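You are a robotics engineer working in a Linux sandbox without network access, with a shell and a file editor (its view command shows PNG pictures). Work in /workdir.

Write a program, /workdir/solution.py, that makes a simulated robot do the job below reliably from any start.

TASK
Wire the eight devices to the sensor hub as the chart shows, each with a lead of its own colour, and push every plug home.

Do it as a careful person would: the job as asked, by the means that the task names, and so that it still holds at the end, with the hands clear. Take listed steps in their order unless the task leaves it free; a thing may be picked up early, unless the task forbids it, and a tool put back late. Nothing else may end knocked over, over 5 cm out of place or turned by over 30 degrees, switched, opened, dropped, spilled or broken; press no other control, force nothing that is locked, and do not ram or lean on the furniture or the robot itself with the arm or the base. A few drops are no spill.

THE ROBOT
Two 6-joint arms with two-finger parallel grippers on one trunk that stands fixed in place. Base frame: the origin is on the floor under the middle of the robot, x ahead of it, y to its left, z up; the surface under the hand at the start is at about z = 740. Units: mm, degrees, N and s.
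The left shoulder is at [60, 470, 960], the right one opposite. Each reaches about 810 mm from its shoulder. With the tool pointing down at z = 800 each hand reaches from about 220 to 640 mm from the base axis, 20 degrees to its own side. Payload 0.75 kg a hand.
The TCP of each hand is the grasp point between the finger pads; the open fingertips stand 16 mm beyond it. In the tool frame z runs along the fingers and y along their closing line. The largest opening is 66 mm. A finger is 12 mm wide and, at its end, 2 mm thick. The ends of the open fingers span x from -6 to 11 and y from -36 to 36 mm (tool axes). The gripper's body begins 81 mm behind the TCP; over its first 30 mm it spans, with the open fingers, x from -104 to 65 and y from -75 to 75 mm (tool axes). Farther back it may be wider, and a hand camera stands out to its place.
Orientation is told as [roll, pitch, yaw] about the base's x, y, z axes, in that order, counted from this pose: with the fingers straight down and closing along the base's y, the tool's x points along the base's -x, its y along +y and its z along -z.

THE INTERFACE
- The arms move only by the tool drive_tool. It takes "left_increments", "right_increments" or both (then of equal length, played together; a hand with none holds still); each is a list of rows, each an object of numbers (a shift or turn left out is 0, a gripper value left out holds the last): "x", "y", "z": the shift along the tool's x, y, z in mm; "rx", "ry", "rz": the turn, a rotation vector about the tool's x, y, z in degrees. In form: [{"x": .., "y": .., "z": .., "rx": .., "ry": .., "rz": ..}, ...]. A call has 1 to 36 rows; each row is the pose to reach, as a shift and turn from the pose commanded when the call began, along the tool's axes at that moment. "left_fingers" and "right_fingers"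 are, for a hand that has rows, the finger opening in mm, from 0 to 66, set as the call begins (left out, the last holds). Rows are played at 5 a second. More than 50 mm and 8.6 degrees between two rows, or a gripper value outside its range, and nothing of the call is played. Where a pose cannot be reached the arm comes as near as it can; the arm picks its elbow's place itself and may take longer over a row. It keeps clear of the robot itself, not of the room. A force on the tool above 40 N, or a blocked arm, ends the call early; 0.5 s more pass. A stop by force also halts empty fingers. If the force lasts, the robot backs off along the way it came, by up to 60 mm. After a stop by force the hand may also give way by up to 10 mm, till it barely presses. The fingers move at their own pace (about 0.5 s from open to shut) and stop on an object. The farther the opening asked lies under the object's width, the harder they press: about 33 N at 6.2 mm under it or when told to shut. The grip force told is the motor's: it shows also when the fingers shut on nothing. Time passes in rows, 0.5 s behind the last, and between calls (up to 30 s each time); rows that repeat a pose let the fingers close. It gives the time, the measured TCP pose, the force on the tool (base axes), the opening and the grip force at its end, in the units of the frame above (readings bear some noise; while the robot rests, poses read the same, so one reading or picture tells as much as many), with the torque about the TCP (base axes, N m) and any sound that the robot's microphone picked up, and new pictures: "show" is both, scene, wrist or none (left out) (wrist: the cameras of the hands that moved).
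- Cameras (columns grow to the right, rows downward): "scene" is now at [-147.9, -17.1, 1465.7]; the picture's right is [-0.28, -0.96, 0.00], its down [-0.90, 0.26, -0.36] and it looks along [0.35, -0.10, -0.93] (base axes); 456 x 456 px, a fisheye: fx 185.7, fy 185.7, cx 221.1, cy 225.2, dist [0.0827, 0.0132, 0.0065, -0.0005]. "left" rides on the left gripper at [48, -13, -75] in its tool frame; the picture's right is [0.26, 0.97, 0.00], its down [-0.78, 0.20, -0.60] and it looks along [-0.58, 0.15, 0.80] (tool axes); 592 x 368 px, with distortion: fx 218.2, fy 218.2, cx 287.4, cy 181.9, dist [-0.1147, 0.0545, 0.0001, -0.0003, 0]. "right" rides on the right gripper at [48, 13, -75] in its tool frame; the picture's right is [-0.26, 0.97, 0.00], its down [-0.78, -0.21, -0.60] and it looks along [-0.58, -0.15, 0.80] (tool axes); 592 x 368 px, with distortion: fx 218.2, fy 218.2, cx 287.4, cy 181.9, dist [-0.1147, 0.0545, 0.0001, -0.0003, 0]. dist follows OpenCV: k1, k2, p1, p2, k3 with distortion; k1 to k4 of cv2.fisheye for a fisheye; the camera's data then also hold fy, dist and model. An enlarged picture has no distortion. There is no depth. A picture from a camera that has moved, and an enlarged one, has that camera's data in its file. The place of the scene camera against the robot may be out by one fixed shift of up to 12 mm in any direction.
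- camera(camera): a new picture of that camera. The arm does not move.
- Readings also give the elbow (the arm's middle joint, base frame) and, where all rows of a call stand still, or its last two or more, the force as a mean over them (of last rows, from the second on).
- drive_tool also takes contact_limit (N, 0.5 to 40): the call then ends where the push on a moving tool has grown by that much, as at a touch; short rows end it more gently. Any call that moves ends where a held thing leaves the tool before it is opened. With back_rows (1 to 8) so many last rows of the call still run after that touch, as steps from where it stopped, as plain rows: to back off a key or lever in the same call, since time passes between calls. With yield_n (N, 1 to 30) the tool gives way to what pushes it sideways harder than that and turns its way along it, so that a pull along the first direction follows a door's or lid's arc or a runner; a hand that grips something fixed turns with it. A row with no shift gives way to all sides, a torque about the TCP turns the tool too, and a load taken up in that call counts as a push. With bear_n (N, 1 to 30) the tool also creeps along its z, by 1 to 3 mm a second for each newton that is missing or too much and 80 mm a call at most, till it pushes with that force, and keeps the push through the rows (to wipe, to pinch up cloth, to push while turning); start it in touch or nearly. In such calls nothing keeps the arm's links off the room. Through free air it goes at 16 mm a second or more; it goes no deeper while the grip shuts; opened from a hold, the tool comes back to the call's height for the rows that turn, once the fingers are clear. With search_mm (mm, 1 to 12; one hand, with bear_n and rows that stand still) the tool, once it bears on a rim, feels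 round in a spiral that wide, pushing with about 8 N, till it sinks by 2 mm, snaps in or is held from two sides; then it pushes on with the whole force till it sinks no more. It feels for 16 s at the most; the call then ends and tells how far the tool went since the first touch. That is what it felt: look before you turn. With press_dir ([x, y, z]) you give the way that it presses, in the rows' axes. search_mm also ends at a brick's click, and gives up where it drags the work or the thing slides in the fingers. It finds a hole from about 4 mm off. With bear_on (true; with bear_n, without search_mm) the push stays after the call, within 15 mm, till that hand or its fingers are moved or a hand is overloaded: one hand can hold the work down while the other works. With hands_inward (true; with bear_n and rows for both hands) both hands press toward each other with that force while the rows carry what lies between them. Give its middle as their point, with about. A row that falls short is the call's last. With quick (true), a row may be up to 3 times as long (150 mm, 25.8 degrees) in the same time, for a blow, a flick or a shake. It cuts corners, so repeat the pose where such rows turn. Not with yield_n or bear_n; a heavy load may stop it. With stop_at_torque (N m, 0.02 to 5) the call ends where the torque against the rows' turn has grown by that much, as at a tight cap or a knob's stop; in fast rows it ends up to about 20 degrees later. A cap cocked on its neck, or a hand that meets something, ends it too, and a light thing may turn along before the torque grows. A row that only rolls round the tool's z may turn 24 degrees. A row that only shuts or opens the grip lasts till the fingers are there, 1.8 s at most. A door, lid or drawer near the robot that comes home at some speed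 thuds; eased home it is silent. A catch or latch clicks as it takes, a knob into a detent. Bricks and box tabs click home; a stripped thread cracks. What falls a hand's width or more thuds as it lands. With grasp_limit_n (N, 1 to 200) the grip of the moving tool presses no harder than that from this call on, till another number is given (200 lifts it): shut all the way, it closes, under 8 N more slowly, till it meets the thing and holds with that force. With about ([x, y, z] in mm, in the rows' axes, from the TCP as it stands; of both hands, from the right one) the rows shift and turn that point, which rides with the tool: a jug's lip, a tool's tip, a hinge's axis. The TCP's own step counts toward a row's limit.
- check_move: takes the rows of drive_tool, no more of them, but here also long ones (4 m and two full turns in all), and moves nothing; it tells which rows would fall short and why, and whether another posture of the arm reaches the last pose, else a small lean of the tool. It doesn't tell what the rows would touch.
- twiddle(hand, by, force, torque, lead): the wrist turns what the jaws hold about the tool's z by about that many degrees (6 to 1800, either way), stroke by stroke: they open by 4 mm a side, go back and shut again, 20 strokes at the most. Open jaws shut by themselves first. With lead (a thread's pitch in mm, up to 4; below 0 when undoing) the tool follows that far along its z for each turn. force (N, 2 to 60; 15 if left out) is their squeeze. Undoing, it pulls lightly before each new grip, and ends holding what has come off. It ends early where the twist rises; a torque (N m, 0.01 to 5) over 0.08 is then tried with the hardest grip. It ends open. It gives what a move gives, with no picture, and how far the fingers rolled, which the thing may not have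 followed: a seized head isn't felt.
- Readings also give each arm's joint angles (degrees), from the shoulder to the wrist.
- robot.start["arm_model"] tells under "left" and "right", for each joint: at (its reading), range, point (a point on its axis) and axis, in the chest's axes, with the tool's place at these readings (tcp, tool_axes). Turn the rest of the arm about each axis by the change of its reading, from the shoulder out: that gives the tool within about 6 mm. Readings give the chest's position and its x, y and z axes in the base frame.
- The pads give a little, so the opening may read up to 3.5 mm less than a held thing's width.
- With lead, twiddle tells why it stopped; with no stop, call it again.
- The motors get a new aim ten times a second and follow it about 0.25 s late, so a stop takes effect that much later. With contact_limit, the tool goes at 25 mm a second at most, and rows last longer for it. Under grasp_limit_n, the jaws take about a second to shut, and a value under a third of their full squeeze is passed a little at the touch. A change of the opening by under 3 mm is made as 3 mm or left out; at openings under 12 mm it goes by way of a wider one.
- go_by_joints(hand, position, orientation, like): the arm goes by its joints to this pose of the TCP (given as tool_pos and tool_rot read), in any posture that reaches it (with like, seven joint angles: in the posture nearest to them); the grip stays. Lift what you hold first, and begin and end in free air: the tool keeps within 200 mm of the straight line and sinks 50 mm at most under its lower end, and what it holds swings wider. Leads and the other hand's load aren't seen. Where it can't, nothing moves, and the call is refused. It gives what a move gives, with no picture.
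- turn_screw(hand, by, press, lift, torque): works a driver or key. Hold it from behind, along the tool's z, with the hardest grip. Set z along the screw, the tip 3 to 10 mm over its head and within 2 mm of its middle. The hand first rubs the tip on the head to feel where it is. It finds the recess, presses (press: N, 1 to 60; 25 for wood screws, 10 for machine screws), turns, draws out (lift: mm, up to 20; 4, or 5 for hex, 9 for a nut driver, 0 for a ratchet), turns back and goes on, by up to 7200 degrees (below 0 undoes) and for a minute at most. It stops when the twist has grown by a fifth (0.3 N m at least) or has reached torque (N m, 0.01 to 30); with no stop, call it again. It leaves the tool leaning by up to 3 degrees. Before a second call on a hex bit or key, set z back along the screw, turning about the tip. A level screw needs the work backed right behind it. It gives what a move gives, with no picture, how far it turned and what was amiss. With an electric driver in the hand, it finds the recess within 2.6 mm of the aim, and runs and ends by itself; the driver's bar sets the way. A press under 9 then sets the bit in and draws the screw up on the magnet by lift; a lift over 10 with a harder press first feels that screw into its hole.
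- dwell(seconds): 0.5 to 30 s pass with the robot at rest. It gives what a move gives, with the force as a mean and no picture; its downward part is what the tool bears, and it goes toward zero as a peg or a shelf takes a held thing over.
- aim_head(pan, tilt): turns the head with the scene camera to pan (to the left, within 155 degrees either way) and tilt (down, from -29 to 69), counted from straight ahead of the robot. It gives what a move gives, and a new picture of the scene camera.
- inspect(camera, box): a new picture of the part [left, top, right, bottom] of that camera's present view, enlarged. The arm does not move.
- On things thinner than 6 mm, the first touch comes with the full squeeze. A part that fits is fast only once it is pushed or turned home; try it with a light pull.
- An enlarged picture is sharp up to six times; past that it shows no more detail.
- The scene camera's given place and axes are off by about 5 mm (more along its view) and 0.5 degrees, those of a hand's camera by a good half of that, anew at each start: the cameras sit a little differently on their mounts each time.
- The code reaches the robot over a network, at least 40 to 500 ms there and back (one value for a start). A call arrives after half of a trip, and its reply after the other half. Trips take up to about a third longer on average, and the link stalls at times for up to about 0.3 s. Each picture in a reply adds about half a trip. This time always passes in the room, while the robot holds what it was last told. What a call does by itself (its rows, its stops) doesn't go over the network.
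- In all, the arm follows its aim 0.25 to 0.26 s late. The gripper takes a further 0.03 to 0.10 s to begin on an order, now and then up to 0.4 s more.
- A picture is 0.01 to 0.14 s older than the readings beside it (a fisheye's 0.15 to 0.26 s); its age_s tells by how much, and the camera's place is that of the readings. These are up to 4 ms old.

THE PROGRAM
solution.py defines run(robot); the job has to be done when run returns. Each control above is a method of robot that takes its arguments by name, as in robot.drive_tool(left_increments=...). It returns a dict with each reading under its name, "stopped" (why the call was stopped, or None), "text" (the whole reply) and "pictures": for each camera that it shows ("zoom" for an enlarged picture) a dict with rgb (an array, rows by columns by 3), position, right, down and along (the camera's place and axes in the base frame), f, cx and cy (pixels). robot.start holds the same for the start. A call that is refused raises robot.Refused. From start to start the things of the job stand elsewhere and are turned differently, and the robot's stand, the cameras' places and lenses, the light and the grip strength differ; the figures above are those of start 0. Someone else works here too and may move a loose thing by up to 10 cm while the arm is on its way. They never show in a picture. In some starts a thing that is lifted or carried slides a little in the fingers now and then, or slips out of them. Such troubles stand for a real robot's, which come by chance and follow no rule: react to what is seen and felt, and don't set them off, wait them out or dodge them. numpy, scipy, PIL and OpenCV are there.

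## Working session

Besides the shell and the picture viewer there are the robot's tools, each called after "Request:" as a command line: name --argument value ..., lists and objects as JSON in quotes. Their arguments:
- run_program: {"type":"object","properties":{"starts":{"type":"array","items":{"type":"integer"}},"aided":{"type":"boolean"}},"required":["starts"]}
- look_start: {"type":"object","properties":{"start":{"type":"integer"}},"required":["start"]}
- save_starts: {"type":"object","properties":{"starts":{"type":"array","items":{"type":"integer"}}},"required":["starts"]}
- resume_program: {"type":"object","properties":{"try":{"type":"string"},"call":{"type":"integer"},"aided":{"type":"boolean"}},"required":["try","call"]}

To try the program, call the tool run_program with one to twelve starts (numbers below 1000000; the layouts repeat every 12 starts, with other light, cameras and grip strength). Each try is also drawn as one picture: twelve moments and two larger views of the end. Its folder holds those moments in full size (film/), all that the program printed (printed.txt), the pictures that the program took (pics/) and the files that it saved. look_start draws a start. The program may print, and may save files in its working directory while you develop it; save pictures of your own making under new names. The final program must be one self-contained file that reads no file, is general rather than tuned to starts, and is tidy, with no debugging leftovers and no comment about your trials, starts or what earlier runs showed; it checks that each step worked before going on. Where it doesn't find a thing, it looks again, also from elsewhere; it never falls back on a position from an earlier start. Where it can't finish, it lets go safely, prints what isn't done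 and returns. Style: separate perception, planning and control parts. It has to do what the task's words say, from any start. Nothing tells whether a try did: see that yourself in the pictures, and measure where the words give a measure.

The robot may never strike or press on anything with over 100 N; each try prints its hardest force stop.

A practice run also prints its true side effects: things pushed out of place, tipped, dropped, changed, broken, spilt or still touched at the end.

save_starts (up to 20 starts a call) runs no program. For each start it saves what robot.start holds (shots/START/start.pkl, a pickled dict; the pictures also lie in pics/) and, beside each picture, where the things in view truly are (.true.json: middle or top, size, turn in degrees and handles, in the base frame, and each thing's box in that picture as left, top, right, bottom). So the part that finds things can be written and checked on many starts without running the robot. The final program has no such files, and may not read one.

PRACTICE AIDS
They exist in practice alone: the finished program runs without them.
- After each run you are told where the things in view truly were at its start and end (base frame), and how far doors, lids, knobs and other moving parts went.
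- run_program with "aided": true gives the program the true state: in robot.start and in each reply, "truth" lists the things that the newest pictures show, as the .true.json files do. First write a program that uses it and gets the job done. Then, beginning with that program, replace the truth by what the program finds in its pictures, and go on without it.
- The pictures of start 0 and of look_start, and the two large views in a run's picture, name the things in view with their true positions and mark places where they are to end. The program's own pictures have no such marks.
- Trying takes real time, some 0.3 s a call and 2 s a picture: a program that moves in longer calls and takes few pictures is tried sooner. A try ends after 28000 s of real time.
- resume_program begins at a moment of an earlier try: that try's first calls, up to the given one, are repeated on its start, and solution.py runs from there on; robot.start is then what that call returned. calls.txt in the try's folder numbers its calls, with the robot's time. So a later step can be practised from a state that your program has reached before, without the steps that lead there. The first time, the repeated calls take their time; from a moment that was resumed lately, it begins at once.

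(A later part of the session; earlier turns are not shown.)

View /tmp/m3.png

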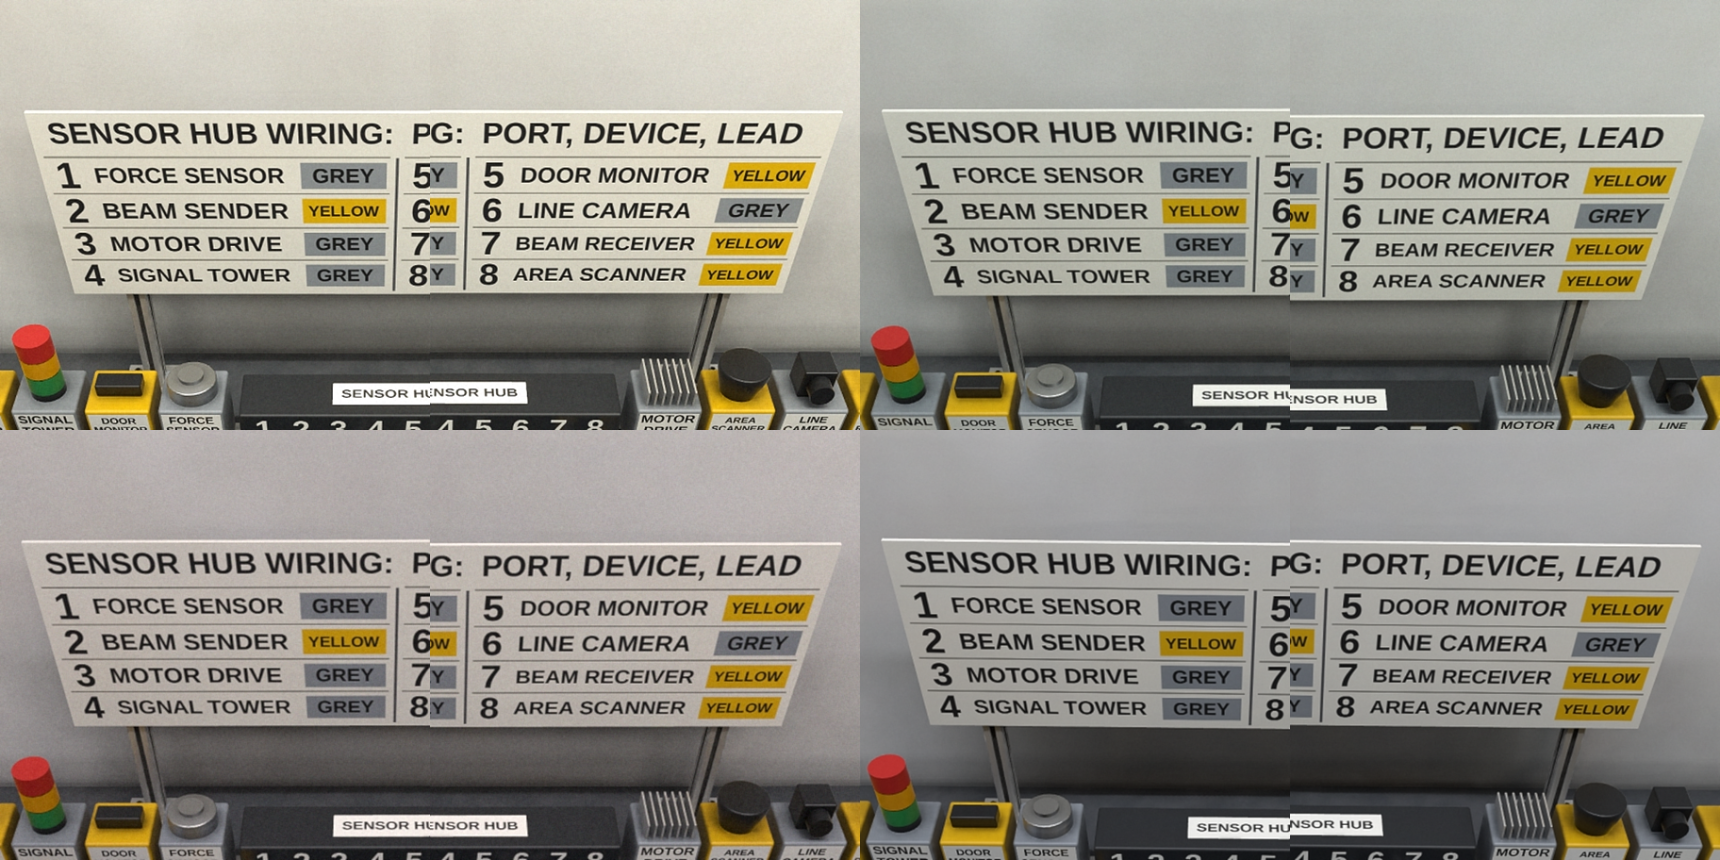

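View /tmp/m4.png

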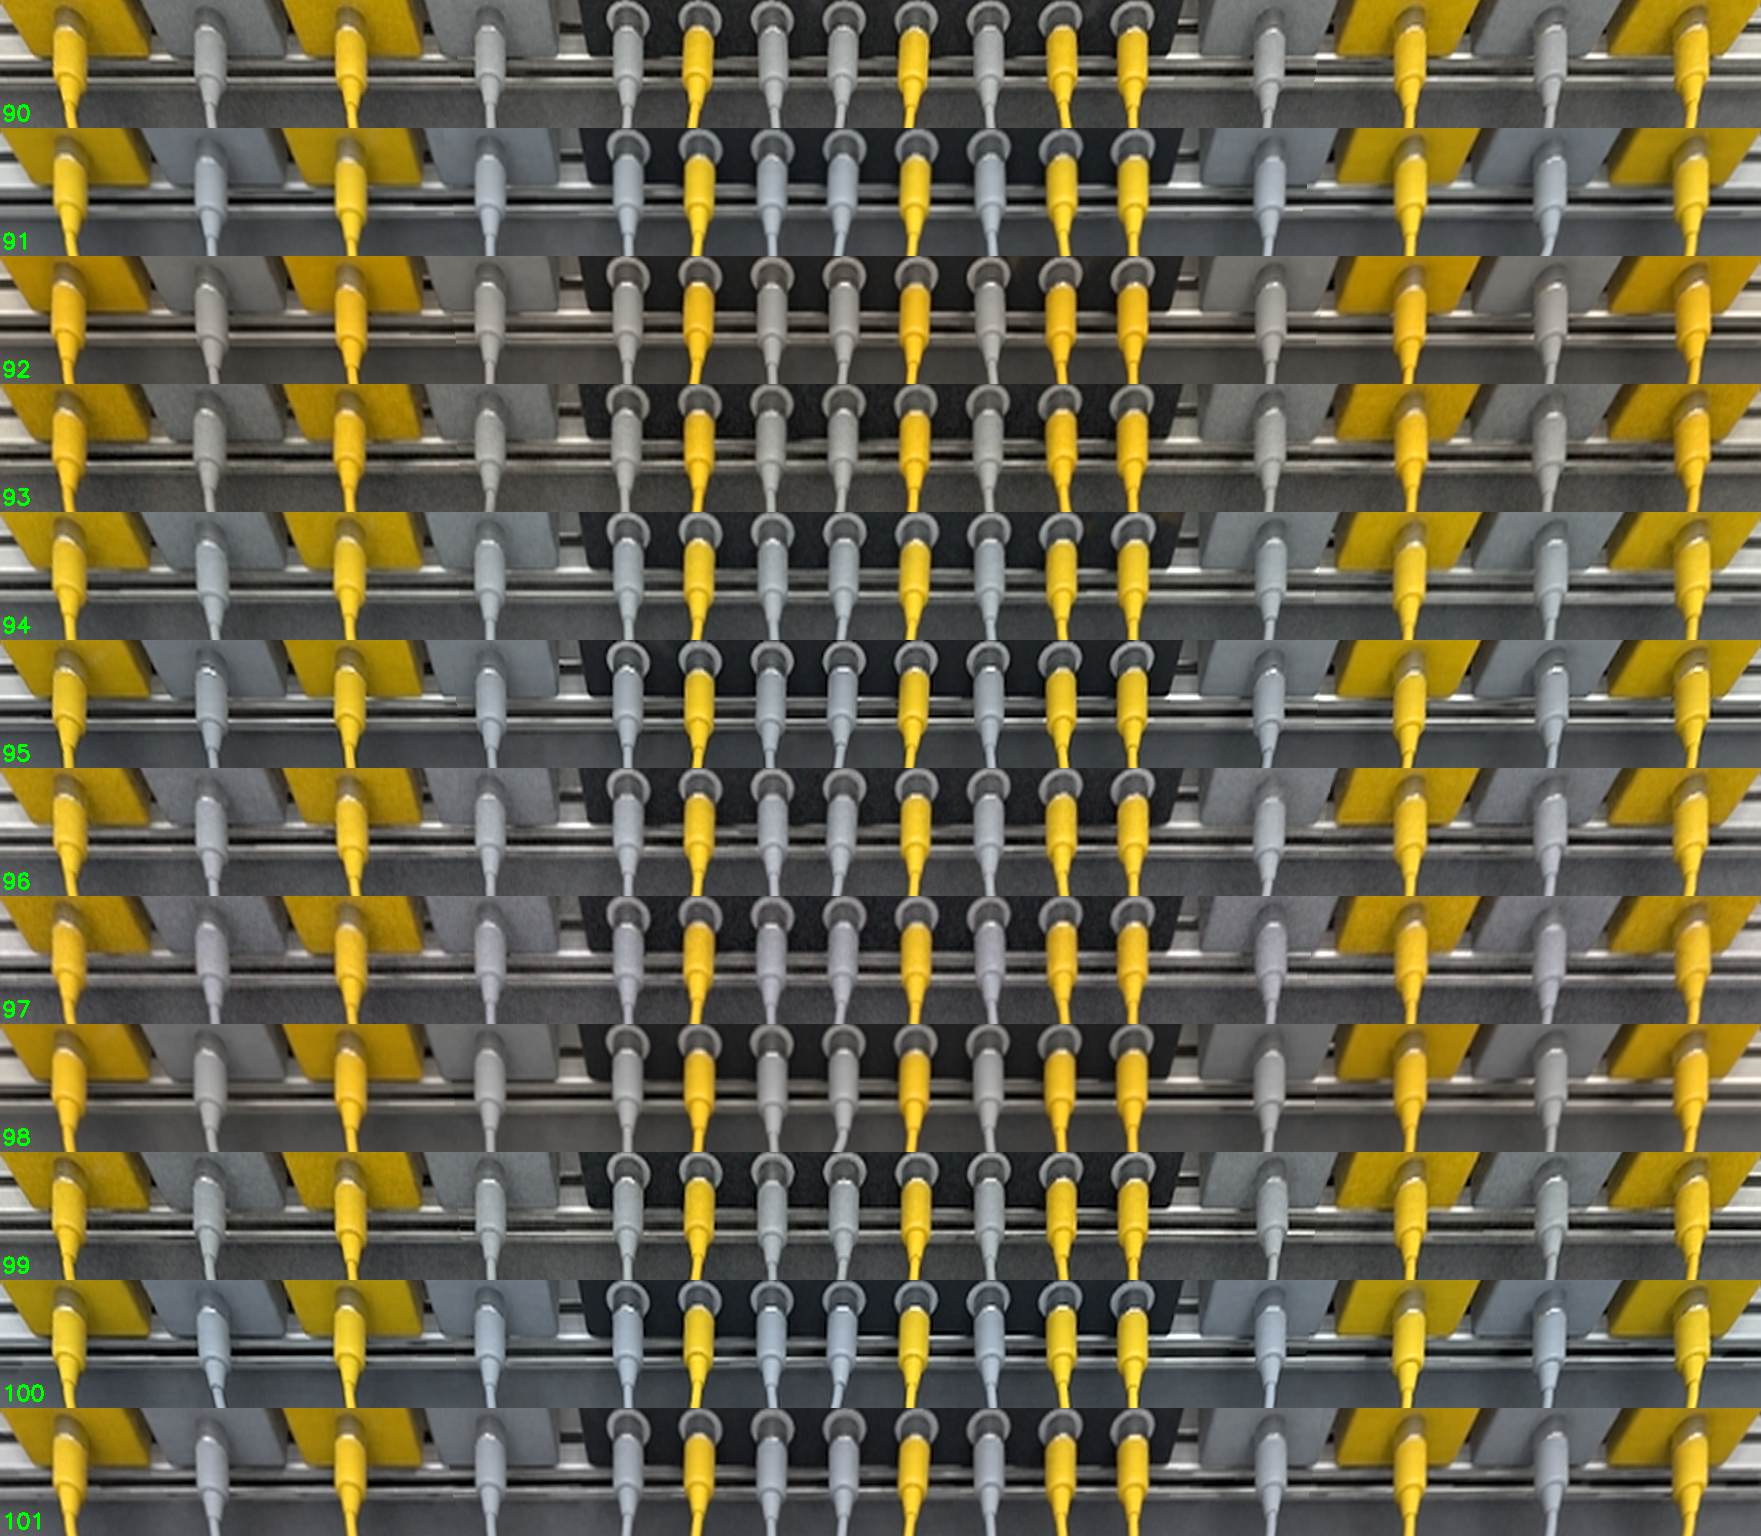

